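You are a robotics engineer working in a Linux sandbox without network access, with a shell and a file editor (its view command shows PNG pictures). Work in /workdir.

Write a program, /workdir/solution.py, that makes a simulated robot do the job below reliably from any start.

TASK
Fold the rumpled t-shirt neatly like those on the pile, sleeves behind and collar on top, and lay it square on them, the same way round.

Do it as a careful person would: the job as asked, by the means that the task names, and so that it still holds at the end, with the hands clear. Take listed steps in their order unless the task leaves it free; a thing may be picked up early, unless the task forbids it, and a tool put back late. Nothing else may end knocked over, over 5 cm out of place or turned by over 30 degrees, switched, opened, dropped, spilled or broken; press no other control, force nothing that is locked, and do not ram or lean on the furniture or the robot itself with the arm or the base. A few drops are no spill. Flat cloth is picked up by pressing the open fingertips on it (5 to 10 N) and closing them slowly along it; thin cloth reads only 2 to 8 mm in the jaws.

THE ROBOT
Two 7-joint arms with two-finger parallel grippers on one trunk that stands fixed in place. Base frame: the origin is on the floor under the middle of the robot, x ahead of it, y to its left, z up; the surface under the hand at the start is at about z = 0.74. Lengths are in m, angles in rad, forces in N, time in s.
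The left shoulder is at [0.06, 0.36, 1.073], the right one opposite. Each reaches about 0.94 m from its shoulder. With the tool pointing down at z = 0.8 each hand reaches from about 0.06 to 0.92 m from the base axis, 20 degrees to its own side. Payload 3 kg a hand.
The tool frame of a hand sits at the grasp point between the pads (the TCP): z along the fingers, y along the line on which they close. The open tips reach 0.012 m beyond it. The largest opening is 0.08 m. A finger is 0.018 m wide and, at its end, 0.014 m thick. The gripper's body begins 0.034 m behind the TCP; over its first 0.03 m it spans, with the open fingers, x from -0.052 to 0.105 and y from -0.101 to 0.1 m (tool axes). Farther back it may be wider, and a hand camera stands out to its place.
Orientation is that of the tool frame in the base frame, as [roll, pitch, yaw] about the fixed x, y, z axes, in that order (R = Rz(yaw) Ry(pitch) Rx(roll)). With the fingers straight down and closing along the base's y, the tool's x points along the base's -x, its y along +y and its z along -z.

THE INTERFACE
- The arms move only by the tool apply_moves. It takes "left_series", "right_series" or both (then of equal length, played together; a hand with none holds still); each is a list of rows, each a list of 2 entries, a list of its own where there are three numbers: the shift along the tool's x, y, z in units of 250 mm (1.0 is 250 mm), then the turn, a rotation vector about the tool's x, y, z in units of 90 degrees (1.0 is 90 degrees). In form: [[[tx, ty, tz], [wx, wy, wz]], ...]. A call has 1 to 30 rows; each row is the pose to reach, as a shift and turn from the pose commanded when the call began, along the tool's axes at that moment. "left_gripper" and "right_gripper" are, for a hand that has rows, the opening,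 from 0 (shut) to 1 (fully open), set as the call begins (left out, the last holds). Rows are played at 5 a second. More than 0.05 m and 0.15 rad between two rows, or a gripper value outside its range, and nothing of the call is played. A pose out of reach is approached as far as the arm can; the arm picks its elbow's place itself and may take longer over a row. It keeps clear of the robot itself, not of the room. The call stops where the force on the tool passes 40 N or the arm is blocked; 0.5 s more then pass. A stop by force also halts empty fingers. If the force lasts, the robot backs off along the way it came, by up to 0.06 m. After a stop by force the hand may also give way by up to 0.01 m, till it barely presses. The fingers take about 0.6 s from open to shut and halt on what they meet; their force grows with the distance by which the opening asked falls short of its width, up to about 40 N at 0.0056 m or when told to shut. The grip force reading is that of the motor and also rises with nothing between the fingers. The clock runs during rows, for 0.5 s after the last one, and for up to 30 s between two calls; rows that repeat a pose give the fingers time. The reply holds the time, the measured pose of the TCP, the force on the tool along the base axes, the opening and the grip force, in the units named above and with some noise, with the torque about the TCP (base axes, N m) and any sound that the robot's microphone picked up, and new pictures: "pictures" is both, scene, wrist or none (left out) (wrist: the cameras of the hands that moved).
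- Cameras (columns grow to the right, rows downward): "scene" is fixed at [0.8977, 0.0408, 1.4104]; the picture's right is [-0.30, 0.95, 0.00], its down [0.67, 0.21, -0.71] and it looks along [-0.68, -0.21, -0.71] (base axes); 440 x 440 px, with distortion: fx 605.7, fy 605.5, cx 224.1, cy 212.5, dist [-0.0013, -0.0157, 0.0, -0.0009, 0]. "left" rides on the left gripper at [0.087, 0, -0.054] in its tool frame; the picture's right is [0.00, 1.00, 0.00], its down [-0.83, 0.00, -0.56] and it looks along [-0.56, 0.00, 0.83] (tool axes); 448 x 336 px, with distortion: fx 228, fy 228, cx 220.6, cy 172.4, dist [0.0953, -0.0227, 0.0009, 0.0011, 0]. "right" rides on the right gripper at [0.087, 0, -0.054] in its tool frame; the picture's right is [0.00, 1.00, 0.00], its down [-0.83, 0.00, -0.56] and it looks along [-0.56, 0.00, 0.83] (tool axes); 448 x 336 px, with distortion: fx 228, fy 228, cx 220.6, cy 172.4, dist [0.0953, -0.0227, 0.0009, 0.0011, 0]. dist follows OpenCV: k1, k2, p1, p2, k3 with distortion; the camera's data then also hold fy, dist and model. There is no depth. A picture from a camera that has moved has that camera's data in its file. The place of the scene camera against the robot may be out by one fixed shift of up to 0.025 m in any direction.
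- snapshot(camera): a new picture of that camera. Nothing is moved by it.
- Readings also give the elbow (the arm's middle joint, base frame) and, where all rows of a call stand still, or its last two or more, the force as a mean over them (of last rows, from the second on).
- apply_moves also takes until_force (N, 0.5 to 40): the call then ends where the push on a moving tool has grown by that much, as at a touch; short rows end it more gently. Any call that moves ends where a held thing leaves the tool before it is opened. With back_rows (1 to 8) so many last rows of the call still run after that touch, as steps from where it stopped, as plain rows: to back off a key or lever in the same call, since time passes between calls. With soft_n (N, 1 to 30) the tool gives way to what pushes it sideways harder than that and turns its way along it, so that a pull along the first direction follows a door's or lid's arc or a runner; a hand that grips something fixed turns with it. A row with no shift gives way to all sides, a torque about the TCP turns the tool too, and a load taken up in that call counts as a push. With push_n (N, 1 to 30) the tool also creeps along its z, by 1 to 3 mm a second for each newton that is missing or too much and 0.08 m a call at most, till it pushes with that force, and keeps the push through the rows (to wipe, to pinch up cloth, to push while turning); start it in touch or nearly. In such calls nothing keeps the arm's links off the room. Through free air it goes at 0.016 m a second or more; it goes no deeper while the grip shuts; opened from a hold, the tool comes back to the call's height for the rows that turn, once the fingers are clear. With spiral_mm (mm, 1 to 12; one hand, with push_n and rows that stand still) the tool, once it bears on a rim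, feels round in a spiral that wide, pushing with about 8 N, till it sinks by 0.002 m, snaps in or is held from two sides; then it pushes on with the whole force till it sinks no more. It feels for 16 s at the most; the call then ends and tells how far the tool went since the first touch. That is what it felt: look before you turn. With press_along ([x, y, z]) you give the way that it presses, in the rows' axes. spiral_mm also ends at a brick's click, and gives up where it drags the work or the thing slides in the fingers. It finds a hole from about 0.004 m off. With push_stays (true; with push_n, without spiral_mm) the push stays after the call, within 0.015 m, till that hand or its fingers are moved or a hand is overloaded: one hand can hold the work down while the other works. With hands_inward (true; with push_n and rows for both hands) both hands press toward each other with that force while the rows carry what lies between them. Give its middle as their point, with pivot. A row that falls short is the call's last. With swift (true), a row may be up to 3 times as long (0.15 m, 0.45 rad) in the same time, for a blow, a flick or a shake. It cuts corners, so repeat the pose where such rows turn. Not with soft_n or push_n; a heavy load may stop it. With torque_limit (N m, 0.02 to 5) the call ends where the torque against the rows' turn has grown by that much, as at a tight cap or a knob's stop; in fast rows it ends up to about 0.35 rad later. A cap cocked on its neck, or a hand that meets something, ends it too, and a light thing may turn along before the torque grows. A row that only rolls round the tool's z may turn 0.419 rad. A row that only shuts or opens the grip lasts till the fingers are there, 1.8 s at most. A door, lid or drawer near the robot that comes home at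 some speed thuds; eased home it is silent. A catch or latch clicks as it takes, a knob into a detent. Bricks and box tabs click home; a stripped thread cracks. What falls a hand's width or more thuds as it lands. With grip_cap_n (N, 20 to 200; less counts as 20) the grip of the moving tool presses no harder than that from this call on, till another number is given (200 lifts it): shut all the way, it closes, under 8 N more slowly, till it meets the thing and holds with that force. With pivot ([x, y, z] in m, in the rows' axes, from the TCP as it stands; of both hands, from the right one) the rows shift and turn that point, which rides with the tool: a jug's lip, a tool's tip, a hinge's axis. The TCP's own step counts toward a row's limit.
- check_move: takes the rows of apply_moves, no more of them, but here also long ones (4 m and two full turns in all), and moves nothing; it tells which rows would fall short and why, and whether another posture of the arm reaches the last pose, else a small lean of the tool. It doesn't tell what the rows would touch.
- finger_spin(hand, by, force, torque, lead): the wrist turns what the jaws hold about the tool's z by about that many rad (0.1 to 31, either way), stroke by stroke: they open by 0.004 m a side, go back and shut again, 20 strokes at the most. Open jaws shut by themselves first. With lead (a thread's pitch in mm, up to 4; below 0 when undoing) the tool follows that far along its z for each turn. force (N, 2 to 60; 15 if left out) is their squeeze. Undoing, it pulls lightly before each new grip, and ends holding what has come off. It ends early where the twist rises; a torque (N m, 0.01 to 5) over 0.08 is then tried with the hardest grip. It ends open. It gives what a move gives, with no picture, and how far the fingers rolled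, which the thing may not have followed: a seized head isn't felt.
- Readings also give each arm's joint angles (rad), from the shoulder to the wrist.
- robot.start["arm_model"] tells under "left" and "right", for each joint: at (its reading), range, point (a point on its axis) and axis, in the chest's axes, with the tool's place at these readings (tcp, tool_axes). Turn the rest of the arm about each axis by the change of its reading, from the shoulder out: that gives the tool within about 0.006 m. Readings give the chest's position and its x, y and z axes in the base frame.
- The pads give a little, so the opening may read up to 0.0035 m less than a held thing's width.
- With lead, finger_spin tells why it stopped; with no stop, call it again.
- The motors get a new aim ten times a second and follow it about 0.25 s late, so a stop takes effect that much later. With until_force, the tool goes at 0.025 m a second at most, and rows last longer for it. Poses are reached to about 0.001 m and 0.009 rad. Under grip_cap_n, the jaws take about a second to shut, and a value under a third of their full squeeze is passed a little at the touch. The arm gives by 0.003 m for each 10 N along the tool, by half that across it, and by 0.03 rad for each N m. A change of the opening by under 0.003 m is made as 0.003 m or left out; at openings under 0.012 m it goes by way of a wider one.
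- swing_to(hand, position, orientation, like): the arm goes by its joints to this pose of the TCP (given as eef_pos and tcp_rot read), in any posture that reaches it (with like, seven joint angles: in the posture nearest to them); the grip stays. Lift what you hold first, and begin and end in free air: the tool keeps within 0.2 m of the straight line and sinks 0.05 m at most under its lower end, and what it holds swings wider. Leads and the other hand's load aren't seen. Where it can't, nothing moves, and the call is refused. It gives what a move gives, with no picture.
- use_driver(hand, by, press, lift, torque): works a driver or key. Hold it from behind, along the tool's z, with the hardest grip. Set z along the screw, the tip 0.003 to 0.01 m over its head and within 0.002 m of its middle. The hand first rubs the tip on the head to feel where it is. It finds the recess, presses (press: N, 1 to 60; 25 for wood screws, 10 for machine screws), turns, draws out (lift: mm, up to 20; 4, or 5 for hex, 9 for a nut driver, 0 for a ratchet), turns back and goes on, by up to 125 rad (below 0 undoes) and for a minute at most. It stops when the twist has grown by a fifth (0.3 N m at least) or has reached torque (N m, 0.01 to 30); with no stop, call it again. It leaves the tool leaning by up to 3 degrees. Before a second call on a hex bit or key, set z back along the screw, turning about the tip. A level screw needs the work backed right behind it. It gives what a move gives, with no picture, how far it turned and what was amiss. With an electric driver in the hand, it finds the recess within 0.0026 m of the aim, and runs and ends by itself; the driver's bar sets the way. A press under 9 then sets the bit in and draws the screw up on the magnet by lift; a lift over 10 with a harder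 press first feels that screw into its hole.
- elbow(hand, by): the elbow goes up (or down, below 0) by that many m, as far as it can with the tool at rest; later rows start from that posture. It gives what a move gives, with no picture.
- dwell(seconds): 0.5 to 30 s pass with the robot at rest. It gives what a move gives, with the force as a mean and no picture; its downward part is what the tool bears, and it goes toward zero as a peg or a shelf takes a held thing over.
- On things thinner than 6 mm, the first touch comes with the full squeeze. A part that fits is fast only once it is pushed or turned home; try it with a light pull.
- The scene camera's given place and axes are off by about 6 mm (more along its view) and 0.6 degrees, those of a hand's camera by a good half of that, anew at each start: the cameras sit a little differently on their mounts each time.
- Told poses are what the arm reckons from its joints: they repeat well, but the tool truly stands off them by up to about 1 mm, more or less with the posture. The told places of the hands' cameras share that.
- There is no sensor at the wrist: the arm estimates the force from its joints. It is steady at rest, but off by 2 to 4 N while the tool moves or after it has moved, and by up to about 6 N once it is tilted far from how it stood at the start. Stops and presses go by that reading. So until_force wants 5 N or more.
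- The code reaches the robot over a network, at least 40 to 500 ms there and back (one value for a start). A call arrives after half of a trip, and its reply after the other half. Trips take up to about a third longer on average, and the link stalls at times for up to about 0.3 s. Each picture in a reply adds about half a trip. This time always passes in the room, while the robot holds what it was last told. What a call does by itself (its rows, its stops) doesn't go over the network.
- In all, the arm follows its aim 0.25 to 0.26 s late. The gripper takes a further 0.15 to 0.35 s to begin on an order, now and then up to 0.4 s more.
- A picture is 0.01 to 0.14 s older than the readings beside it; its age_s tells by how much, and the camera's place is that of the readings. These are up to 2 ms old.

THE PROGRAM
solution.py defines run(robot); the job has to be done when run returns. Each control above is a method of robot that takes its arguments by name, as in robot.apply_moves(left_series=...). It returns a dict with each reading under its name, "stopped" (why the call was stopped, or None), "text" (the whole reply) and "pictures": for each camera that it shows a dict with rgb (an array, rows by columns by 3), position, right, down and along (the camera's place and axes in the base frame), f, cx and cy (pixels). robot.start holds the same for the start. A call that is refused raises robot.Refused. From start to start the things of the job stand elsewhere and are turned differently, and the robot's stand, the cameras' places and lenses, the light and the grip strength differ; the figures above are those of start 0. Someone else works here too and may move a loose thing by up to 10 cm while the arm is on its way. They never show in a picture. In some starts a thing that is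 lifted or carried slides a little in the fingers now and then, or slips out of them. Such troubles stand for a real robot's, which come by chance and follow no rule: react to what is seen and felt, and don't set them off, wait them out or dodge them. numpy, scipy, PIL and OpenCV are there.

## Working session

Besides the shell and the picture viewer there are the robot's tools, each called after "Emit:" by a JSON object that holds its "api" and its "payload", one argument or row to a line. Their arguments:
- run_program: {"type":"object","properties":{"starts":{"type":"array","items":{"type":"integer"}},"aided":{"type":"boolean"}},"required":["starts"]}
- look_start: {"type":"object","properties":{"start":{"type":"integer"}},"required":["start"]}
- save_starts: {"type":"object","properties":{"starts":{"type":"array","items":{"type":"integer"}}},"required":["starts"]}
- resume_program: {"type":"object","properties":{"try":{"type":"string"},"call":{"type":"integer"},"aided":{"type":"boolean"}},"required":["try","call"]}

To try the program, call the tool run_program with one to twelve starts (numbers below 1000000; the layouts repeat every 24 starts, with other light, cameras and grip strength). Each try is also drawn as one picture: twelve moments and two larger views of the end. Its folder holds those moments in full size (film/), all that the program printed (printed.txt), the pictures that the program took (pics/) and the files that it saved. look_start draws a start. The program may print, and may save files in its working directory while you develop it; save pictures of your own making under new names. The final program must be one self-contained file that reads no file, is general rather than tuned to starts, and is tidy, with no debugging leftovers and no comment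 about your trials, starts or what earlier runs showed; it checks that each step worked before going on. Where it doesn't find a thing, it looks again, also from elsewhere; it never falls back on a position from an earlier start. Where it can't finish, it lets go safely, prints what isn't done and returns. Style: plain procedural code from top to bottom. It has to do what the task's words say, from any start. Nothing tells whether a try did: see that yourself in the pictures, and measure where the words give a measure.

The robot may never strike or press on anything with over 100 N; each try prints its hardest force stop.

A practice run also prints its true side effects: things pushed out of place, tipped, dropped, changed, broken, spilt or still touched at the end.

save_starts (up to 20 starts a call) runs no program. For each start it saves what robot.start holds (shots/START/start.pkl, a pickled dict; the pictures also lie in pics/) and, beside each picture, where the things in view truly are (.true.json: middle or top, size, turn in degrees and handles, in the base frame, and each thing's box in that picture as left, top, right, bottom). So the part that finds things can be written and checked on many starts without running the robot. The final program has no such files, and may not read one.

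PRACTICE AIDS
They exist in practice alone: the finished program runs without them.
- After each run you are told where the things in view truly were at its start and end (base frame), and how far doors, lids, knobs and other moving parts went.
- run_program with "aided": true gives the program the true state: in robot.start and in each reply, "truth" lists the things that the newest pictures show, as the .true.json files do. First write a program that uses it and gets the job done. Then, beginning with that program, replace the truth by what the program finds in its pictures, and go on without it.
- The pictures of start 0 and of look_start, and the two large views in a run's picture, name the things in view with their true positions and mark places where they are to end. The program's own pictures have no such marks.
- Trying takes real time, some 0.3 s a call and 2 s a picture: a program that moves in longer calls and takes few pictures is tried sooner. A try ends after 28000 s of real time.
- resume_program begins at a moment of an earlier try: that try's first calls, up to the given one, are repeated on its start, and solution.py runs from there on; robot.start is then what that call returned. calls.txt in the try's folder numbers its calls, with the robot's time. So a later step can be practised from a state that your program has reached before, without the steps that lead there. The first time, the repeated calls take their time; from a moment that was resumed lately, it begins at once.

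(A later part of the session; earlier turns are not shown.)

```bash
cd /workdir && for s in 0 1 3 4 5 6 11 13 14 17 18 20; do echo "$s: $(grep '^==\|^TROUB\|^length' runs/018_start$s/log.txt | sed 's/== //; s/length //; s/TROUBLE \(.\{0,14\}\).*/T(\1)/' | tr '\n' ' ')"; done; grep -h SHORT runs/018_start{0,3,4,5}/log.txt | cut -c1-720
```

```text
0: untangle 0.362 0.462 side side hem T(an arm fell sh) untangle 0.405 0.415 0.448 shoulders untangle 0.308 0.396 0.48 
1: untangle 0.327 0.362 0.366 0.35 0.432 side hem fold rejected 
3: untangle 0.358 0.436 side side side hem T(an arm fell sh) side hem T(an arm fell sh) side hem T(an arm fell sh) side hem 
4: untangle 0.336 0.459 apex side side hem T(stopped in row) side hem hem side untangle 0.442 side hem 
5: untangle 0.347 0.443 side side hem T(an arm fell sh) side hem T(an arm fell sh) side T(an arm fell sh) untangle 0.42 T(an arm fell sh) untangle 0.322 T(an arm fell sh) untangle 0.43 T(an arm fell sh) 
6: untangle 0.358 0.479 side hem hem shoulders hem fold rejected 
11: untangle 0.359 T(an arm fell sh) untangle 0.312 T(an arm fell sh) untangle 0.278 T(an arm fell sh) untangle 0.283 T(an arm fell sh) untangle 0.343 T(an arm fell sh) untangle 0.288 T(an arm fell sh) 
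13: untangle 0.342 0.384 0.456 side side side hem T(stopped in row) side side hem T(an arm fell sh) side side 
14: untangle 0.36 0.467 side side hem T(an arm fell sh) side T(an arm fell sh) untangle 0.449 shoulders fold T(the sides did ) untangle 0.438 
17: untangle 0.357 0.429 0.476 side hem hem shoulders fold 
18: untangle 0.349 0.344 0.35 0.423 0.446 apex apex apex apex untangle 0.41 0.445 hem T(an arm fell sh) side T(an arm fell sh) 
20: untangle 0.326 0.347 0.349 0.376 0.479 side hem fold T(the sides did ) untangle 0.407 0.406 0.449 
#66 through<lay t=181.6/1293 | l [0.688, 0.078, 1.213] [-26, 0, 0] F[-3.3, 1.8, 0.4] w=0.0024 g=40.3 e[0.3, 0.32, 1.29] | r [0.749, -0.062, 1.186] [158, 5, -13] F[0.1, -0.2, 0.3] w=0.0035 g=7.3 e[0.34, -0.36, 1.24] SHORT None want {'left': [0.834, 0.085, 1.213, -54.842, -10.384, -29.209], 'right': [0.834, -0.085, 1.213, 125.353, 10.384, -29.209]} :: [[-0.099, 0.656, 0.934, 0.974, -0.522, 1.721, 0.18], [2.855, -1.018, -1.599, 1.045, -1.169, 1.595, -1.955]]
#5 press<height_at t=10.9/11 | r [0.342, -0.088, 0.753] [0, 0, 0] F[-0.3, -0.5, 1.1] w=0.0315 g=0.0 e[0.22, -0.25, 1.34] SHORT stopped in row 3 (right hand): the force on the tool passed its limit at 40 N (the readings are from after the stop); the commanded pose is now the measured one want {'right': [0.342, -0.088, 0.753, 0.023, -0.091, -0.057]} :: [[0.023, -0.827, -0.22, 2.595, -0.166, 1.367, -0.878], [0.565, 0.386, 0.103, 2.672, -0.449, 0.093, 1.107]]
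#68 through<pinch t=224.9/1572 | l [0.42, 0.065, 0.998] [34, 0, 3] F[-1.7, -1.2, 2.3] w=0.0399 g=0.1 e[0.06, 0.29, 1.39] | r [0.554, -0.038, 0.978] [188, 0, 0] F[0.2, -1.5, 0.0] w=0.0403 g=0.1 e[0.34, -0.46, 1.21] SHORT None want {'left': [0.402, 0.037, 0.768, 40.738, 0.0, 0.0], 'right': [0.585, 0.029, 0.768, 210.738, 0.0, 0.0]} :: [[-0.307, -0.22, 0.965, 2.4, 0.274, 0.935, 1.065], [2.501, -1.105, -1.58, 1.932, -1.133, 1.407, -2.021]]
#85 through<pinch t=280.8/1821 | l [0.422, 0.031, 0.97] [39, 0, 2] F[-1.6, -0.9, 2.0] w=0.0399 g=0.1 e[0.11, 0.3, 1.39] | r [0.584, -0.029, 0.969] [196, 0, 0] F[0.3, 1.1, -0.1] w=0.0403 g=0.0 e[0.29, -0.38, 1.3] SHORT None want {'left': [0.415, 0.018, 0.768, 41.865, 0.0, 0.0], 'right': [0.609, 0.014, 0.768, 211.865, 0.0, 0.0]} :: [[-0.096, -0.033, 0.829, 2.372, 0.063, 0.819, 1.363], [2.733, -0.641, -2.019, 1.869, -0.668, 1.072, -2.436]]
#95 pinch<spread t=308.0/1902 | l [0.396, 0.361, 0.753] [-49, 0, 0] F[-1.0, -1.0, 1.3] w=0.0098 g=0.3 e[0.24, 0.36, 1.35] | r [0.415, 0.019, 0.758] [62, 0, 0] F[1.0, -0.4, 2.3] w=0.0018 g=42.7 e[0.19, -0.17, 1.3] SHORT stopped in row 1 (left hand): the force on the tool passed its limit at 40 N (the readings are from after the stop); the commanded pose is now the measured one want {'left': [0.396, 0.361, 0.751, -49.595, -0.146, -0.005], 'right': [0.416, 0.02, 0.758, 61.627, 0.299, 0.072]} :: [[-0.01, 0.323, 0.005, 2.85, 0.002, -0.031, -0.869], [1.045, 0.546, -0.187, 2.278, 0.309, 0.339, -0.482]]
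#101 through<pinch t=331.6/2080 | l [0.447, 0.074, 1.001] [-83, 0, 4] F[-1.5, -0.9, -0.3] w=0.0399 g=0.0 e[0.1, 0.32, 1.39] | r [0.632, -0.038, 0.981] [74, 0, 0] F[0.3, 1.0, -0.6] w=0.0395 g=0.0 e[0.24, -0.26, 1.33] SHORT None want {'left': [0.433, 0.045, 0.768, -101.603, 0.0, 0.0], 'right': [0.677, 0.03, 0.768, 78.397, 0.0, 0.0]} :: [[0.209, -0.089, 0.412, 2.346, 0.093, 0.932, -0.885], [0.522, 0.41, -0.01, 1.744, 0.005, 0.984, -0.777]]
#10 press<height_at t=16.6/20 | r [0.437, -0.237, 0.814] [0, 0, 0] F[0.5, -2.1, -0.5] w=0.032 g=0.0 e[0.19, -0.32, 1.37] SHORT stopped in row 2 (right hand): the force on the tool passed its limit at 40 N (the readings are from after the stop); the commanded pose is now the measured one want {'right': [0.437, -0.237, 0.811, 0.091, -0.091, 0.114]} :: [[-0.113, -0.81, -0.113, 2.594, -0.087, 1.356, -0.955], [0.236, 0.159, 0.07, 2.726, -0.044, 0.258, 0.346]]
#64 through<pinch t=169.0/1221 | l [0.434, 0.094, 0.991] [30, 0, 4] F[1.1, 4.2, -2.7] w=0.0396 g=0.1 e[0.08, 0.31, 1.4] | r [0.602, 0.01, 0.975] [89, 0, 1] F[4.8, 3.1, -0.9] w=0.0401 g=0.0 e[0.33, -0.38, 1.25] SHORT stopped in row 14 (left hand): the force on the tool passed its limit at 40 N (the readings are from after the stop); the commanded pose is now the measured one want {'left': [0.42, 0.064, 0.768, 35.579, 0.0, 0.0], 'right': [0.636, 0.071, 0.768, 95.579, 0.0, 0.0]} :: [[-0.002, -0.155, 0.611, 2.423, 0.152, 0.911, 1.03], [-0.363, 0.892, 1.258, 1.681, -0.876, 1.271, -0.466]]
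#58 through<pinch t=154.8/1040 | l [0.432, 0.05, 0.985] [40, 0, 3] F[-0.6, -0.6, 0.9] w=0.0397 g=0.1 e[0.04, 0.22, 1.37] | r [0.605, -0.042, 0.97] [189, 0, 0] F[-0.9, 0.1, 1.1] w=0.0406 g=0.0 e[0.27, -0.35, 1.32] SHORT None want {'left': [0.419, 0.027, 0.768, 45.618, 0.0, 0.0], 'right': [0.632, 0.005, 0.768, 205.618, 0.0, 0.0]} :: [[-0.787, -0.408, 1.433, 2.335, 0.527, 0.981, 1.002], [-0.234, 0.51, 0.862, 1.843, -0.463, 1.004, -2.482]]
#73 through<pinch t=203.4/1295 | l [0.428, 0.047, 0.961] [-46, 0, 1] F[-0.6, -0.3, 0.3] w=0.04 g=0.1 e[0.1, 0.3, 1.39] | r [0.618, 0.017, 0.952] [122, 0, 0] F[0.1, 0.2, 0.7] w=0.04 g=0.1 e[0.36, -0.38, 1.2] SHORT None want {'left': [0.423, 0.041, 0.768, -48.638, 0.0, 0.0], 'right': [0.616, 0.019, 0.768, 121.362, 0.0, 0.0]} :: [[-0.473, -0.063, 1.176, 2.405, 0.094, 0.782, -0.171], [2.787, -1.108, -1.777, 1.607, -1.105, 1.368, -0.967]]
#82 through<lay t=230.6/1410 | l [0.64, 0.368, 1.127] [-34, 0, 0] F[0.1, -0.4, -0.8] w=0.0051 g=23.7 e[0.16, 0.38, 1.38] | r [0.64, 0.038, 1.118] [79, 4, -6] F[-0.1, -0.2, 0.7] w=0.0035 g=4.8 e[0.34, -0.36, 1.24] SHORT None want {'left': [0.846, 0.364, 1.193, -36.298, 0.096, -20.0], 'right': [0.843, 0.032, 1.19, 77.616, 19.726, -39.33]} :: [[-0.628, 0.082, 0.635, 1.84, -0.051, 1.241, -0.576], [2.854, -1.012, -1.599, 1.365, -1.08, 1.552, -0.297]]
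#103 draw_out<untangle t=290.3/1883 | r [0.557, 0.12, 1.159] [72, 12, -11] F[0.1, -0.2, -0.2] w=0.0061 g=3.6 e[0.32, -0.35, 1.27] | l [0.414, 0.418, 1.074] [-52, 0, 0] F[-0.5, -0.1, -0.9] w=0.0403 g=0.1 e[0.0, 0.17, 1.33] SHORT None want {'right': [0.562, -0.058, 0.865, 70.0, 3.252, -2.567], 'left': [0.36, 0.44, 1.142, -45.0, 0.0, 0.0]} :: [[-1.0, -0.82, 0.737, 2.608, 0.543, 1.248, -1.538], [2.854, -0.88, -1.569, 1.541, -1.002, 1.332, 0.016]]
#106 draw_out<set_down t=295.0/1932 | r [0.557, 0.12, 1.165] [72, 12, -11] F[0.0, -0.9, -0.1] w=0.0061 g=3.7 e[0.32, -0.35, 1.28] | l [0.36, 0.44, 1.142] [-45, 0, 0] F[0.9, -0.7, -1.0] w=0.08 g=0.1 e[-0.02, 0.15, 1.31] SHORT None want {'right': [0.562, -0.114, 0.802, 70.0, -0.0, 0.0], 'left': [0.36, 0.44, 1.142, -45.0, 0.0, 0.0]} :: [[-1.021, -0.972, 0.553, 2.564, 0.447, 1.482, -1.515], [2.857, -0.876, -1.566, 1.527, -0.995, 1.342, 0.009]]
#123 draw_out<untangle t=336.8/2394 | r [0.523, 0.122, 1.063] [66, 8, -6] F[-0.9, -0.7, -0.1] w=0.0086 g=20.6 e[0.34, -0.36, 1.24] | l [0.46, 0.402, 1.02] [-57, 0, 0] F[1.5, -0.1, -0.3] w=0.0403 g=0.1 e[0.08, 0.12, 1.3] SHORT None want {'right': [0.562, -0.086, 0.833, 70.0, 1.626, -1.283], 'left': [0.36, 0.44, 1.142, -45.0, 0.0, 0.0]} :: [[-1.33, -0.899, 1.121, 2.539, 0.84, 1.25, -1.761], [2.857, -0.991, -1.602, 1.688, -1.082, 1.328, 0.222]]
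#126 draw_out<set_down t=341.0/2437 | r [0.525, 0.121, 1.088] [66, 8, -7] F[-1.1, 0.6, -0.3] w=0.0086 g=20.6 e[0.34, -0.36, 1.25] | l [0.36, 0.44, 1.142] [-45, 0, 0] F[-1.5, -2.5, -0.3] w=0.08 g=0.1 e[0.03, 0.1, 1.27] SHORT None want {'right': [0.562, -0.114, 0.802, 70.0, -0.0, 0.0], 'left': [0.36, 0.44, 1.142, -45.0, 0.0, 0.0]} :: [[-1.272, -1.127, 0.686, 2.545, 0.607, 1.606, -1.693], [2.857, -0.984, -1.564, 1.653, -1.072, 1.375, 0.216]]
#143 through<lay t=389.2/2800 | l [0.713, 0.363, 1.112] [-69, 0, 0] F[-0.6, -0.8, -2.3] w=0.0042 g=23.9 e[0.28, 0.18, 1.23] | r [0.704, -0.049, 1.099] [91, -1, 0] F[-1.1, -2.0, 0.1] w=0.0061 g=3.1 e[0.36, -0.36, 1.21] SHORT None want {'left': [0.79, 0.363, 1.114, -68.852, 0.0, 0.0], 'right': [0.788, -0.052, 1.113, 91.766, 5.065, -11.973]} :: [[-2.161, -1.058, 1.485, 1.48, 1.061, 1.686, -1.758], [2.857, -1.112, -1.595, 1.15, -1.147, 1.737, -0.698]]
```

```bash
cd /workdir && grep -h SHORT runs/018_start{6,11,13,14,18,20}/log.txt | sed 's/(the readings are from after the stop)//; s/; the commanded pose is now the measured one//; s/the force on the tool passed its limit//' | awk 'NR<4 || NR>12' | cut -c1-560; python3 - <<'E'
import pickle,numpy as np
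s=pickle.load(open('/workdir/shots/0/start.pkl','rb'))
m=s['arm_model']
for h in ('left','right'):
    print(h, {k:v for k,v in m[h].items() if k!='joints'} if isinstance(m[h],dict) else '')
    for j in m[h]['joints']: print('  ',j)
print([k for k in m])
E
```

```text
#78 press<pinch t=249.0/1651 | l [0.371, 0.306, 0.754] [-3, 0, 0] F[0.0, 0.1, 4.0] w=0.04 g=0.0 e[0.13, 0.12, 1.29] SHORT stopped in row 3 (left hand):  at 40 N  want {'left': [0.371, 0.306, 0.751, -2.612, 0.047, 0.285]} :: [[-1.573, -0.695, 2.142, 2.744, 1.606, 0.576, -0.963], [0.843, 0.525, 0.096, 2.323, -0.166, 0.3, -2.012]]
#5 press<height_at t=9.4/10 | r [0.341, 0.055, 0.752] [0, 0, 0] F[-0.7, -1.4, 1.0] w=0.0322 g=0.0 e[0.22, -0.19, 1.3] SHORT stopped in row 3 (right hand):  at 40 N  want {'right': [0.342, 0.055, 0.752, 0.206, -0.206, 0.114]} :: [[-0.244, -0.805, -0.012, 2.599, -0.01, 1.346, -1.035], [0.759, 0.532, 0.169, 2.332, -0.297, 0.298, 1.187]]
#27 draw_out<untangle t=71.3/449 | r [0.498, 0.343, 1.268] [70, 32, -20] F[0.2, -0.4, -0.9] w=0.0069 g=4.0 e[0.22, -0.16, 1.28] | l [0.358, 0.438, 1.138] [-45, 0, -1] F[1.6, 0.2, -0.1] w=0.0403 g=0.1 e[-0.09, 0.25, 1.34] SHORT None want {'right': [0.5, 0.015, 0.833, 70.0, 2.576, -1.538], 'left': [0.36, 0.44, 1.141, -45.0, 0.0, 0.0]} :: [[-0.531, -0.838, 0.213, 2.609, 0.161, 1.353, -1.208], [0.77, 0.665, 0.449, 0.89, -0.344, 0.984, -0.093]]
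#132 draw_out<untangle t=367.6/2967 | r [0.5, 0.31, 1.294] [70, 29, -19] F[-0.6, -0.6, -0.2] w=0.0028 g=36.1 e[0.15, -0.12, 1.28] | l [0.359, 0.44, 1.139] [-45, 0, 0] F[-0.3, 0.9, -0.2] w=0.0405 g=0.0 e[-0.06, 0.21, 1.34] SHORT None want {'right': [0.5, 0.015, 0.833, 70.0, 2.576, -1.538], 'left': [0.36, 0.44, 1.141, -45.0, 0.0, 0.0]} :: [[-0.721, -0.866, 0.351, 2.594, 0.271, 1.393, -1.318], [-1.66, -0.735, 2.152, 0.876, 0.742, 1.18, -0.468]]
#135 draw_out<set_down t=373.5/2989 | r [0.5, 0.313, 1.296] [70, 29, -19] F[0.1, 0.1, -1.0] w=0.0028 g=35.8 e[0.15, -0.12, 1.27] | l [0.359, 0.44, 1.139] [-45, 0, 0] F[0.0, 0.6, -0.1] w=0.08 g=0.0 e[-0.06, 0.21, 1.34] SHORT None want {'right': [0.5, -0.013, 0.801, 70.0, 0.0, 0.0], 'left': [0.36, 0.44, 1.141, -45.0, 0.0, 0.0]} :: [[-0.721, -0.866, 0.351, 2.594, 0.269, 1.393, -1.318], [-1.658, -0.759, 2.108, 0.855, 0.796, 1.194, -0.478]]
#75 through<pinch t=230.4/1885 | l [0.446, 0.068, 1.0] [28, 0, 4] F[1.0, 0.5, 0.0] w=0.0395 g=0.0 e[0.12, 0.34, 1.39] | r [0.585, -0.036, 0.986] [94, 0, 1] F[-0.6, -2.2, 1.3] w=0.0395 g=0.1 e[0.34, -0.44, 1.23] SHORT stopped in row 13 (right hand):  at 40 N  (hand on the other arm) want {'left': [0.426, 0.039, 0.768, 33.979, 0.0, 0.0], 'right': [0.638, 0.06, 0.768, 103.979, 0.0, 0.0]} :: [[-1.876, 0.082, 2.515, 2.33, -0.012, 0.941, 1.145], [-0.578, 1.031, 1.485, 1.819, -1.049, 1.382, -0.471]]
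#101 through<pinch t=306.8/2462 | l [0.423, 0.047, 0.958] [32, 0, 0] F[0.9, 0.1, 0.9] w=0.0398 g=0.0 e[0.12, 0.32, 1.39] | r [0.588, 0.03, 0.95] [213, -1, 0] F[-2.0, -1.9, -1.9] w=0.0403 g=0.0 e[0.37, -0.4, 1.16] SHORT None want {'left': [0.42, 0.043, 0.768, 33.131, 0.0, 0.0], 'right': [0.589, 0.028, 0.768, 213.131, 0.0, 0.0]} :: [[-1.588, 0.052, 2.3, 2.429, -0.056, 0.752, 1.319], [-0.379, 1.264, 1.517, 1.663, -1.269, 1.503, -2.457]]
#5 press<height_at t=9.6/11 | r [0.383, -0.137, 0.752] [0, 0, 0] F[-1.9, 0.3, -1.0] w=0.0319 g=0.4 e[0.23, -0.27, 1.34] SHORT stopped in row 3 (right hand):  at 40 N  want {'right': [0.384, -0.136, 0.755, -0.206, -0.205, 0.173]} :: [[0.0, -0.824, -0.204, 2.595, -0.148, 1.361, -0.892], [0.435, 0.384, 0.089, 2.672, -0.361, 0.096, 0.878]]
#58 through<pinch t=157.0/1083 | l [0.419, 0.053, 0.981] [32, 0, 2] F[-0.8, -0.9, 0.4] w=0.04 g=0.1 e[0.03, 0.23, 1.37] | r [0.603, 0.002, 0.968] [92, 0, 0] F[-0.6, 3.2, -0.5] w=0.04 g=0.1 e[0.35, -0.4, 1.22] SHORT None want {'left': [0.41, 0.034, 0.767, 35.826, 0.0, 0.0], 'right': [0.625, 0.037, 0.767, 95.826, 0.0, 0.0]} :: [[-0.677, -0.401, 1.353, 2.393, 0.52, 0.939, 0.88], [2.721, -1.023, -1.772, 1.695, -1.035, 1.335, -0.454]]
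#68 through<lay t=185.8/1236 | l [0.638, 0.356, 1.136] [-32, 0, 1] F[-0.6, -1.1, -1.0] w=0.0037 g=10.9 e[0.16, 0.37, 1.38] | r [0.644, 0.034, 1.128] [72, 4, -6] F[0.4, 0.7, -1.4] w=0.0037 g=8.5 e[0.35, -0.36, 1.23] SHORT None want {'left': [0.846, 0.359, 1.192, -34.977, -0.025, -20.0], 'right': [0.842, 0.037, 1.19, 69.025, 20.367, -40.127]} :: [[-0.478, 0.07, 0.499, 1.82, -0.035, 1.271, -0.522], [2.859, -1.059, -1.538, 1.337, -1.147, 1.607, -0.162]]
#10 press<height_at t=18.0/20 | r [0.634, -0.392, 0.815] [0, 0, 0] F[0.0, -1.0, 0.4] w=0.0325 g=0.1 e[0.28, -0.37, 1.31] SHORT stopped in row 2 (right hand):  at 40 N  want {'right': [0.634, -0.392, 0.813, 0.206, 0.033, 0.287]} :: [[0.058, -0.834, -0.246, 2.592, -0.182, 1.368, -0.859], [-0.056, 0.496, 0.0, 2.115, 0.0, 0.534, -0.059]]
#87 pinch<spread t=232.8/1958 | l [0.788, 0.16, 0.752] [-110, 0, 0] F[-2.0, -0.6, 1.7] w=0.0047 g=24.7 e[0.38, 0.36, 1.11] | r [0.782, -0.181, 0.755] [-44, 0, 0] F[1.8, -1.4, 2.5] w=0.0208 g=0.8 e[0.32, -0.17, 1.09] SHORT stopped in row 1 (left hand):  at 40 N  want {'left': [0.79, 0.161, 0.752, -110.214, 0.096, -0.071], 'right': [0.782, -0.181, 0.754, -43.922, -0.054, -0.187]} :: [[-0.155, 1.255, 0.693, 1.119, -0.792, 1.021, -1.339], [-2.3, -1.374, 2.143, 1.189, 1.141, 1.133, 0.574]]
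#131 through<pinch t=358.0/2961 | l [0.722, 0.209, 0.845] [6, 0, 0] F[-2.3, -1.4, 1.7] w=0.04 g=0.0 e[0.31, 0.26, 1.26] | r [0.75, -0.039, 0.843] [7, 0, 0] F[1.2, -0.3, 0.0] w=0.04 g=0.0 e[0.29, -0.13, 1.12] SHORT None want {'left': [0.722, 0.207, 0.767, 6.621, 0.0, 0.0], 'right': [0.75, -0.039, 0.767, 6.621, 0.0, 0.0]} :: [[-2.667, -0.705, 2.854, 1.674, 0.253, 0.805, 0.187], [-2.124, -1.286, 2.066, 1.122, 1.082, 1.279, -0.073]]
#137 through<pinch t=375.7/2980 | l [0.66, 0.168, 1.026] [-126, 0, 5] F[-0.8, 0.5, -0.3] w=0.04 g=0.0 e[0.22, 0.25, 1.33] | r [0.447, 0.051, 1.01] [83, 0, 0] F[1.1, -0.4, -0.9] w=0.04 g=0.1 e[-0.0, -0.11, 1.27] SHORT None want {'left': [0.722, 0.207, 0.767, -173.495, 0.0, 0.0], 'right': [0.485, 0.27, 0.767, 100.06, 0.0, 0.0]} :: [[-2.232, -0.424, 2.433, 1.707, 0.319, 1.218, -2.098], [-1.009, -0.908, 1.553, 2.016, 0.953, 1.318, -1.257]]
#12 press<height_at t=20.1/24 | r [0.532, -0.392, 0.814] [0, 0, 0] F[-1.3, -1.3, 0.9] w=0.0325 g=0.1 e[0.23, -0.37, 1.35] SHORT stopped in row 2 (right hand):  at 40 N  want {'right': [0.532, -0.393, 0.812, -0.091, -0.091, -0.114]} :: [[0.073, -0.834, -0.257, 2.59, -0.192, 1.372, -0.845], [-0.045, 0.297, -0.021, 2.482, 0.017, 0.361, -0.079]]
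left {'at': [0.34523, -0.13055, 0.09128, 2.20662, 0.01361, 1.065, 0.42848], 'range': [[-2.86234, 2.86234], [-1.72788, 1.72788], [-2.86234, 2.86234], [0.10472, 3.03687], [-2.86234, 2.86234], [-0.57596, 3.12414], [-3.64774, 2.07694]], 'point': [[0.06, 0.36, 0.0], [0.06, 0.36, 0.0], [0.0213, 0.3739, 0.3133], [0.0954, 0.3393, 0.324], [0.4367, 0.1818, 0.2101], [0.4367, 0.1818, 0.2101], [0.5168, 0.1452, 0.1031]], 'axis': [[0.0, 0.0, -1.0], [0.3383, 0.941, 0.0], [0.1224, -0.044, -0.9915], [0.422, 0.9065, 0.0119], [-0.7954, 0.364, 0.4846], [0.4161, 0.9093, 0.0], [0.0, 0.0, 1.0]], 'slides': [False, False, False, False, False, False, False], 'tcp': [0.5168, 0.1452, 0.0031], 'tool_axes': [[-1.0, 0.0006, 0.0], [0.0006, 1.0, 0.0], [0.0, 0.0, -1.0]]}Traceback (most recent call last):
  File "<stdin>", line 6, in <module>
KeyError: 'joints'
```

```bash
cd /workdir && python3 dev/show.py 018 'laid' 10 135 0,1,3,4,5,6,13,14,17,18,20 0.62,0.70
```

```text
(no output)
```

View /workdir/tmp/m.png

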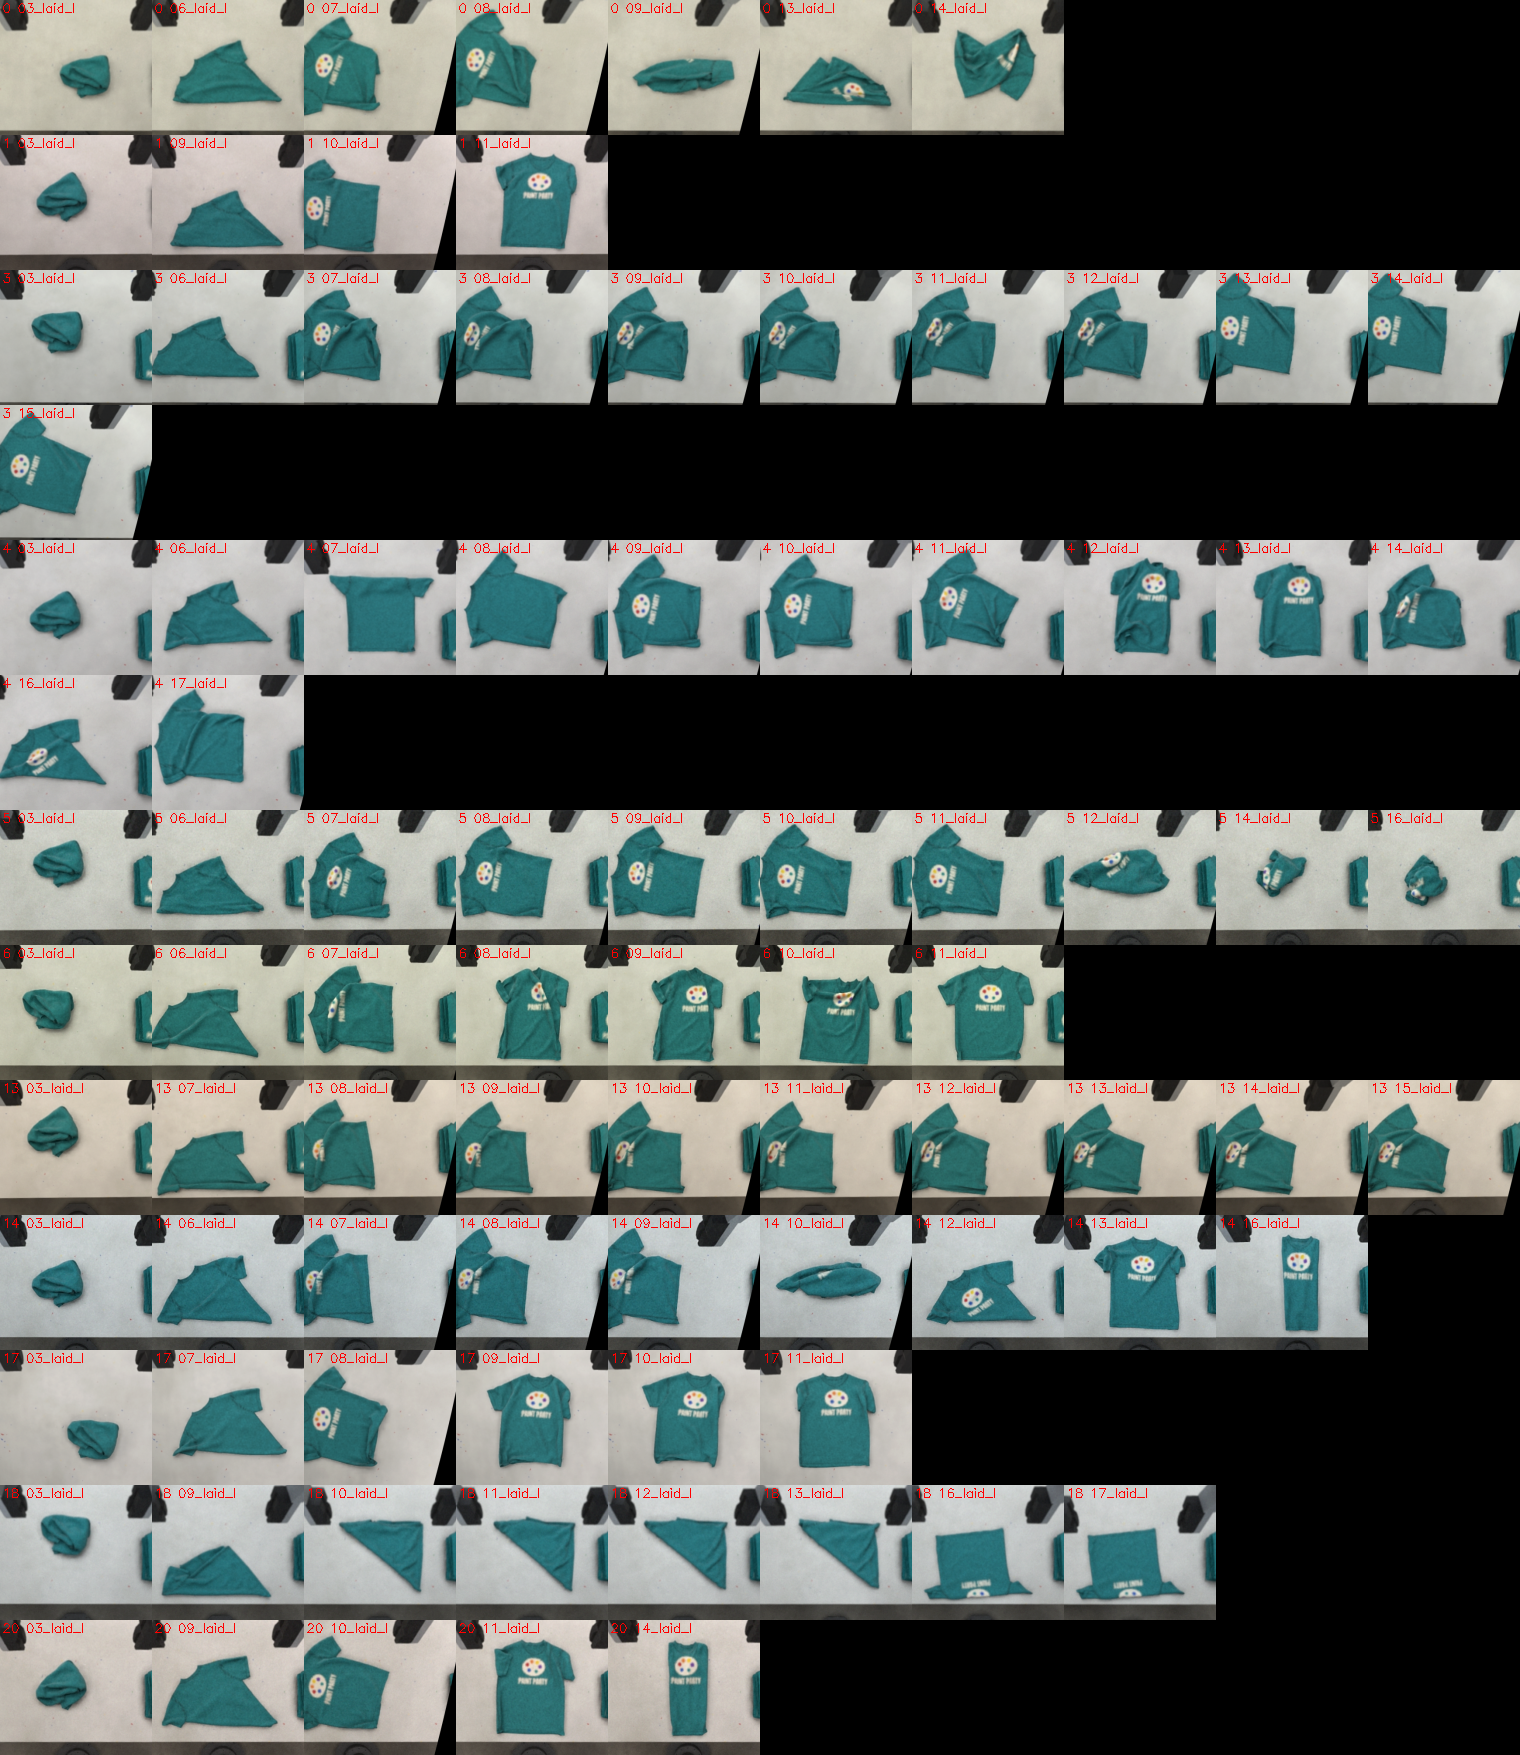

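```bash
cd /workdir && grep -h '^#[3-9] \|^#1[01] ' runs/018_start3/log.txt runs/018_start4/log.txt | cut -c1-135; echo; grep -h -B3 -A3 '^#95 ' runs/018_start3/log.txt | cut -c1-250; grep -h -B2 -A2 '^#78 ' runs/018_start6/log.txt | cut -c1-250;  grep -h -B3 -A1 '^#87 ' runs/018_start18/log.txt | cut -c1-250; cat dev/x_exp.py | head -30
```

```text
#3 height_at<survey t=7.6/7 | r [0.341, -0.088, 0.77] [0, 0, 0] F[0.2, 1.7, 0.5] w=0.0315 g=0.1 e[0.21, -0.26, 1.35]
#4 press<height_at t=9.4/10 | r [0.342, -0.088, 0.758] [0, 0, 0] F[-0.5, -0.7, 0.3] w=0.0315 g=0.1 e[0.22, -0.25, 1.34]
#5 press<height_at t=10.9/11 | r [0.342, -0.088, 0.753] [0, 0, 0] F[-0.3, -0.5, 1.1] w=0.0315 g=0.0 e[0.22, -0.25, 1.34] SHORT stopped 
#6 press<height_at t=12.8/13 | r [0.342, -0.088, 0.752] [0, 0, 0] F[-1.5, -2.1, 4.3] w=0.0315 g=0.1 e[0.22, -0.25, 1.34]
#7 view_pile<survey t=16.4/17 | r [0.498, -0.338, 1.1] [0, 0, 30] F[0.7, 0.5, -1.2] w=0.0798 g=0.0 e[0.14, -0.36, 1.39] | l [0.36, 0.44
#8 pic 02_pile_r
#9 height_at<survey t=19.6/21 | r [0.48, -0.342, 0.829] [0, 0, 0] F[-0.8, -1.3, -1.3] w=0.0325 g=0.1 e[0.19, -0.35, 1.37]
#10 press<height_at t=21.5/24 | r [0.481, -0.342, 0.817] [0, 0, 0] F[-1.4, -1.1, 1.0] w=0.0325 g=0.0 e[0.2, -0.35, 1.37]
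#11 press<height_at t=23.3/27 | r [0.48, -0.342, 0.813] [0, 0, 0] F[-3.7, -0.4, 8.4] w=0.0325 g=0.1 e[0.21, -0.35, 1.37]
#3 height_at<survey t=6.3/7 | r [0.342, 0.013, 0.77] [0, 0, 0] F[-0.1, -1.8, 0.2] w=0.032 g=0.1 e[0.21, -0.22, 1.33]
#4 press<height_at t=7.7/9 | r [0.342, 0.014, 0.758] [0, 0, 0] F[0.8, -0.2, -0.4] w=0.032 g=0.1 e[0.22, -0.21, 1.32]
#5 press<height_at t=9.0/10 | r [0.342, 0.014, 0.753] [0, 0, 0] F[-0.1, -3.1, 6.5] w=0.0324 g=0.6 e[0.22, -0.21, 1.32]
#6 view_pile<survey t=12.2/14 | r [0.456, -0.236, 1.1] [0, 0, 30] F[0.0, 0.0, -0.8] w=0.0799 g=0.0 e[0.11, -0.35, 1.4] | l [0.36, 0.44,
#7 pic 02_pile_r
#8 height_at<survey t=14.3/17 | r [0.437, -0.237, 0.829] [0, 0, 0] F[0.1, -1.3, -1.5] w=0.032 g=0.0 e[0.17, -0.33, 1.38]
#9 press<height_at t=15.7/18 | r [0.437, -0.237, 0.816] [0, 0, 0] F[1.0, -0.3, -0.3] w=0.032 g=0.1 e[0.19, -0.32, 1.37]
#10 press<height_at t=16.6/20 | r [0.437, -0.237, 0.814] [0, 0, 0] F[0.5, -2.1, -0.5] w=0.032 g=0.0 e[0.19, -0.32, 1.37] SHORT stopped 
#11 look<find_shirt t=19.6/25 | l [0.472, 0.122, 1.22] [0, 0, 20] F[-0.1, 0.9, -0.6] w=0.0799 g=0.1 e[0.12, 0.32, 1.39] | r [0.359, -0.

#92 press<pinch t=302.6/1862 | l [0.396, 0.361, 0.76] [-49, 0, 0] F[-2.3, -0.1, 1.5] w=0.0399 g=0.1 e[0.23, 0.36, 1.35] | r [0.416, 0.02, 0.758] [62, 0, 0] F[-0.4, -0.7, 3.4] w=0.0403 g=0.9 e[0.19, -0.16, 1.3]
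#93 press<pinch t=304.4/1873 | l [0.396, 0.361, 0.752] [-49, 0, 0] F[-2.3, -1.4, 1.0] w=0.0399 g=0.1 e[0.24, 0.36, 1.35]
#94 press<pinch t=306.2/1886 | l [0.396, 0.361, 0.751] [-50, 0, 0] F[-3.7, -1.2, 7.0] w=0.0399 g=0.2 e[0.24, 0.36, 1.34]
#95 pinch<spread t=308.0/1902 | l [0.396, 0.361, 0.753] [-49, 0, 0] F[-1.0, -1.0, 1.3] w=0.0098 g=0.3 e[0.24, 0.36, 1.35] | r [0.415, 0.019, 0.758] [62, 0, 0] F[1.0, -0.4, 2.3] w=0.0018 g=42.7 e[0.19, -0.17, 1.3] SHORT stopped in row 1 (left hand): t
#96 through<lay t=313.4/1987 | l [0.847, 0.372, 1.19] [-53, 0, -19] F[-2.6, -2.3, -0.6] w=0.0035 g=42.7 e[0.31, 0.36, 1.29] | r [0.842, 0.024, 1.19] [59, 19, -38] F[0.1, 1.2, -1.0] w=0.0018 g=42.7 e[0.3, -0.21, 1.25]
span 0.343 back 0.45
#97 through<lay t=318.4/2042 | l [0.399, 0.371, 0.766] [-52, 0, 0] F[-0.8, -0.3, 2.1] w=0.0035 g=43.3 e[0.22, 0.37, 1.36] | r [0.4, 0.029, 0.768] [59, 0, 0] F[-0.6, 0.3, 1.5] w=0.0018 g=43.4 e[0.17, -0.16, 1.31]
#76 through<pinch t=245.9/1627 | l [0.371, 0.306, 0.768] [-3, 0, 0] F[-0.5, 0.4, -0.6] w=0.04 g=0.1 e[0.12, 0.13, 1.3] | r [0.349, 0.057, 0.762] [178, 0, 0] F[0.4, -1.2, 0.7] w=0.0403 g=0.0 e[0.2, -0.19, 1.31]
#77 press<pinch t=247.6/1638 | l [0.371, 0.306, 0.756] [-3, 0, 0] F[-0.2, 0.9, -1.1] w=0.04 g=0.0 e[0.13, 0.12, 1.29] | r [0.349, 0.056, 0.755] [178, 0, 0] F[-1.2, -0.6, 6.8] w=0.0403 g=0.2 e[0.21, -0.18, 1.31]
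#78 press<pinch t=249.0/1651 | l [0.371, 0.306, 0.754] [-3, 0, 0] F[0.0, 0.1, 4.0] w=0.04 g=0.0 e[0.13, 0.12, 1.29] SHORT stopped in row 3 (left hand): the force on the tool passed its limit at 40 N (the readings are from after the stop); the command
#79 pinch<spread t=255.1/1710 | l [0.372, 0.306, 0.754] [-2, 0, 0] F[0.6, -3.4, 9.1] w=0.004 g=6.0 e[0.13, 0.12, 1.29] | r [0.35, 0.058, 0.755] [178, 0, 0] F[-1.0, 1.6, 6.2] w=0.0055 g=4.3 e[0.21, -0.18, 1.3]
#80 through<lay t=260.1/1756 | l [0.836, 0.293, 1.211] [3, -2, -20] F[0.3, 0.4, -2.7] w=0.0037 g=4.9 e[0.31, 0.26, 1.26] | r [0.831, 0.04, 1.208] [183, 21, -40] F[0.4, 1.5, -1.3] w=0.0047 g=2.8 e[0.3, -0.24, 1.26]
#84 through<pinch t=228.8/1895 | l [0.789, 0.162, 0.768] [-110, 0, 0] F[-1.2, -1.4, -0.1] w=0.04 g=0.0 e[0.38, 0.36, 1.12] | r [0.782, -0.18, 0.768] [-44, 0, 0] F[2.2, -2.4, -0.7] w=0.0403 g=0.0 e[0.32, -0.17, 1.1]
#85 press<pinch t=230.2/1913 | l [0.788, 0.161, 0.755] [-110, 0, 0] F[-0.5, -1.2, 0.7] w=0.04 g=0.0 e[0.38, 0.36, 1.11] | r [0.782, -0.181, 0.754] [-44, 0, 0] F[0.3, -1.6, 7.5] w=0.0403 g=0.1 e[0.32, -0.17, 1.09]
#86 press<pinch t=231.7/1937 | l [0.79, 0.161, 0.752] [-110, 0, 0] F[-0.1, 1.4, 7.2] w=0.04 g=0.2 e[0.38, 0.36, 1.11]
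#87 pinch<spread t=232.8/1958 | l [0.788, 0.16, 0.752] [-110, 0, 0] F[-2.0, -0.6, 1.7] w=0.0047 g=24.7 e[0.38, 0.36, 1.11] | r [0.782, -0.181, 0.755] [-44, 0, 0] F[1.8, -1.4, 2.5] w=0.0208 g=0.8 e[0.32, -0.17, 1.09] SHORT stopped in row 1 (left hand)
#88 through<pinch t=234.0/1987 | r [0.781, -0.177, 0.767] [-44, 0, 0] F[2.0, -2.5, -0.4] w=0.0398 g=0.1 e[0.32, -0.17, 1.1]

def leaning(hand, xy, yaw, lean):
    q = pose(xy, S["table"] + TIP, easy_yaw(hand, xy) + wrap(yaw - easy_yaw(hand, xy)), lean)
    q = reachable(hand, q, about=along(yaw + 90))
    q[:2] -= TIP * axes(q)[:2, 2]
    return q

def tuck(frame, outline, s, drag):
    line = 0.092
    uv = unplace(frame, outline); on = uv[abs(uv[:, 0] - s * line) < 0.01, 1]
    far = "left" if s < 0 else "right"; near = OTHER[far]
    v = {far: on.min() + 0.022, near: on.max() - 0.02}
    poses = {far: leaning(far, place(frame, [s * line, v[far]]), frame[2] + 180, (0, 0)), near: leaning(near, place(frame, [s * line, v[near]]), frame[2], (0, 0))}
    log("poses", poses)
    move({h: raised(poses[h], 0.25) for h in HANDS})
    pinch(poses)
    start = {h: at(h) for h in HANDS}
    out, pull = place(frame, [s, 0]) - frame[:2], {far: along(frame[2]) * 0.004, near: -along(frame[2]) * 0.004}
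    def stage(shift, h):
        return {hand: start[hand] + [*(out * shift + pull[hand]), h, 0, 0, 0] for hand in HANDS}
    def through(*stages, **kw):
        move({hand: [stage(*x)[hand] for x in stages] for hand in HANDS}, step=0.025, **kw)
    through((-0.03, 0.06), (-0.09, 0.125), (-0.15, 0.155), grip={h: 0 for h in HANDS}, hold=1)
    through((-0.10, 0.115), (-0.05 + drag / 2, 0.06), (drag - 0.024, 0.025), (drag - 0.012, 0.008))
    let_go(HANDS, 0.4)

def run(robot):
    S.update(robot=robot, now=robot.start, table=0.74)
    S["aim"] = {hand: measured(hand) for hand in HANDS}
    dev_begin(robot)
```

```bash
cd /workdir && for s in 1 6 14 17 20; do echo "-- $s"; grep -h '^flat?\|^edge\|^strip\|^first\|^end uv\|^variant' runs/018_start$s/log.txt | cut -c1-330; done; python3 dev/show.py 018 'side|hang|end' 4 200 1,6,14,17,20 0.56,0.56
```

```text
-- 1
variant {'line': [0.09, 0.074], 'drag1': 0.02, 'drag2': 0.012, 'mid': 0.045, 'limit': 380, 'shots': 1}
flat? [0.83, -0.045, -5.74] 0.002 [0.419, 0.424, 0.429] [0.298, 0.292, 0.288] [0.02, 0.029] 1.021 print at [-0.001  0.148]
edge [-0.002, -0.002, -0.0, 0.001, -0.0, -0.001, -0.001, 0.0, 0.0, 0.002, 0.002, 0.003] [0.83, -0.06, -5.74]
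strip [0.832, -0.055, -5.927] neck off 0.008 misfit 0.0016 v [-0.001  0.438] print at [-0.001  0.143] 1.09 [[-91, -90, -87, -87, -85, -84, -84, -84, -84, -81, -80, -77], [89, 90, 89, 87, 85, 86, 85, 84, 83, 82, 78, 77]]
first 0.04
end uv [-0.11   0.019] [0.122 0.241] print off [-0.003  0.004] 0.94
-- 6
variant {'line': [0.09, 0.074], 'drag1': 0.02, 'drag2': 0.012, 'mid': 0.045, 'limit': 380, 'shots': 1}
flat? [0.722, 0.121, -9.869] 0.004 [0.377, 0.386, 0.394] [0.299, 0.305, 0.24] [-0.017, 0.023] 0.737 print at [0.    0.118]
flat? [0.781, 0.153, -2.403] 0.003 [0.422, 0.43, 0.432] [0.311, 0.306, 0.288] [0.021, 0.027] 0.962 print at [0.   0.15]
edge [0.003, 0.001, 0.002, 0.001, -0.001, 0.0, 0.0, 0.001, -0.001, -0.002, -0.002, -0.001] [0.779, 0.135, -2.403]
strip [0.78, 0.144, -1.723] neck off 0.003 misfit 0.0015 v [-0.002  0.438] print at [-0.003  0.142] 1.04 [[-92, -90, -89, -88, -87, -84, -85, -84, -83, -82, -81, -79], [92, 91, 90, 87, 86, 85, 84, 83, 83, 82, 81, 80]]
first 0.012
end uv [-0.115  0.013] [0.109 0.232] print off [-0.006 -0.002] 0.98
-- 14
variant {'line': [0.085, 0.072], 'drag1': 0.02, 'drag2': 0.005, 'mid': 0.045, 'limit': 380, 'shots': 1}
flat? [0.775, -0.019, 0.175] 0.002 [0.419, 0.417, 0.41] [0.298, 0.306, 0.316] [0.029, 0.02] 1.007 print at [0.008 0.142]
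edge [0.005, 0.002, 0.005, 0.006, 0.005, 0.006, 0.005, 0.004, 0.003, 0.004, 0.003, 0.002] [0.778, -0.038, 0.175]
strip [0.782, -0.042, 0.348] neck off 0.005 misfit 0.0019 v [-0.001  0.432] print at [0.01  0.116] 0.74 [[-79, -79, -75, -75, -75, -74, -74, -72, -72, -72, -74, -73], [88, 86, 84, 82, 18, 81, 77, 77, 77, 75, 75, 74]]
-- 17
variant {'line': [0.09, 0.074], 'drag1': 0.02, 'drag2': 0.012, 'mid': 0.045, 'limit': 380, 'shots': 1}
flat? [0.763, -0.034, -6.666] 0.002 [0.396, 0.401, 0.421] [0.281, 0.284, 0.283] [0.018, 0.027] 1.081 print at [-0.005  0.139]
flat? [0.769, -0.067, -9.705] 0.002 [0.394, 0.402, 0.419] [0.281, 0.285, 0.283] [0.023, 0.026] 1.078 print at [-0.004  0.144]
flat? [0.767, 0.009, 0.107] 0.002 [0.417, 0.423, 0.425] [0.312, 0.316, 0.314] [0.017, 0.019] 1.067 print at [-0.009  0.135]
edge [0.003, -0.0, -0.003, -0.005, -0.004, -0.005, -0.006, -0.006, -0.007, -0.008, -0.009, -0.009] [0.77, -0.012, 0.107]
strip [0.771, -0.008, 1.64] neck off 0.001 misfit 0.0025 v [0.002 0.436] print at [0.002 0.134] 1.11 [[-88, -87, -86, -85, -86, -84, -83, -82, -79, -80, -79, -76], [89, 88, 85, 84, 85, 84, 83, 81, 80, 79, 78, 79]]
first 0.012
end uv [-0.099  0.009] [0.111 0.234] print off [-0.001 -0.015] 0.96
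-- 20
variant {'line': [0.09, 0.074], 'drag1': 0.02, 'drag2': 0.012, 'mid': 0.045, 'limit': 380, 'shots': 1}
flat? [0.783, -0.002, -1.632] 0.002 [0.423, 0.426, 0.424] [0.306, 0.306, 0.302] [0.023, 0.022] 1.068 print at [-0.007  0.144]
edge [-0.007, -0.009, -0.011, -0.011, -0.013, -0.015, -0.016, -0.018, -0.018, -0.018, -0.018, -0.016] [0.779, -0.016, -1.632]
strip [0.777, -0.029, -0.836] neck off 0.02 misfit 0.0022 v [0.002 0.428] print at [nan nan] 0.0 [[-78, -78, -77, -77, -77, -78, -76, -77, -77, -76, -74, -75], [97, 97, 93, 90, -49, 89, 89, 88, 86, 83, 81, 75]]
```

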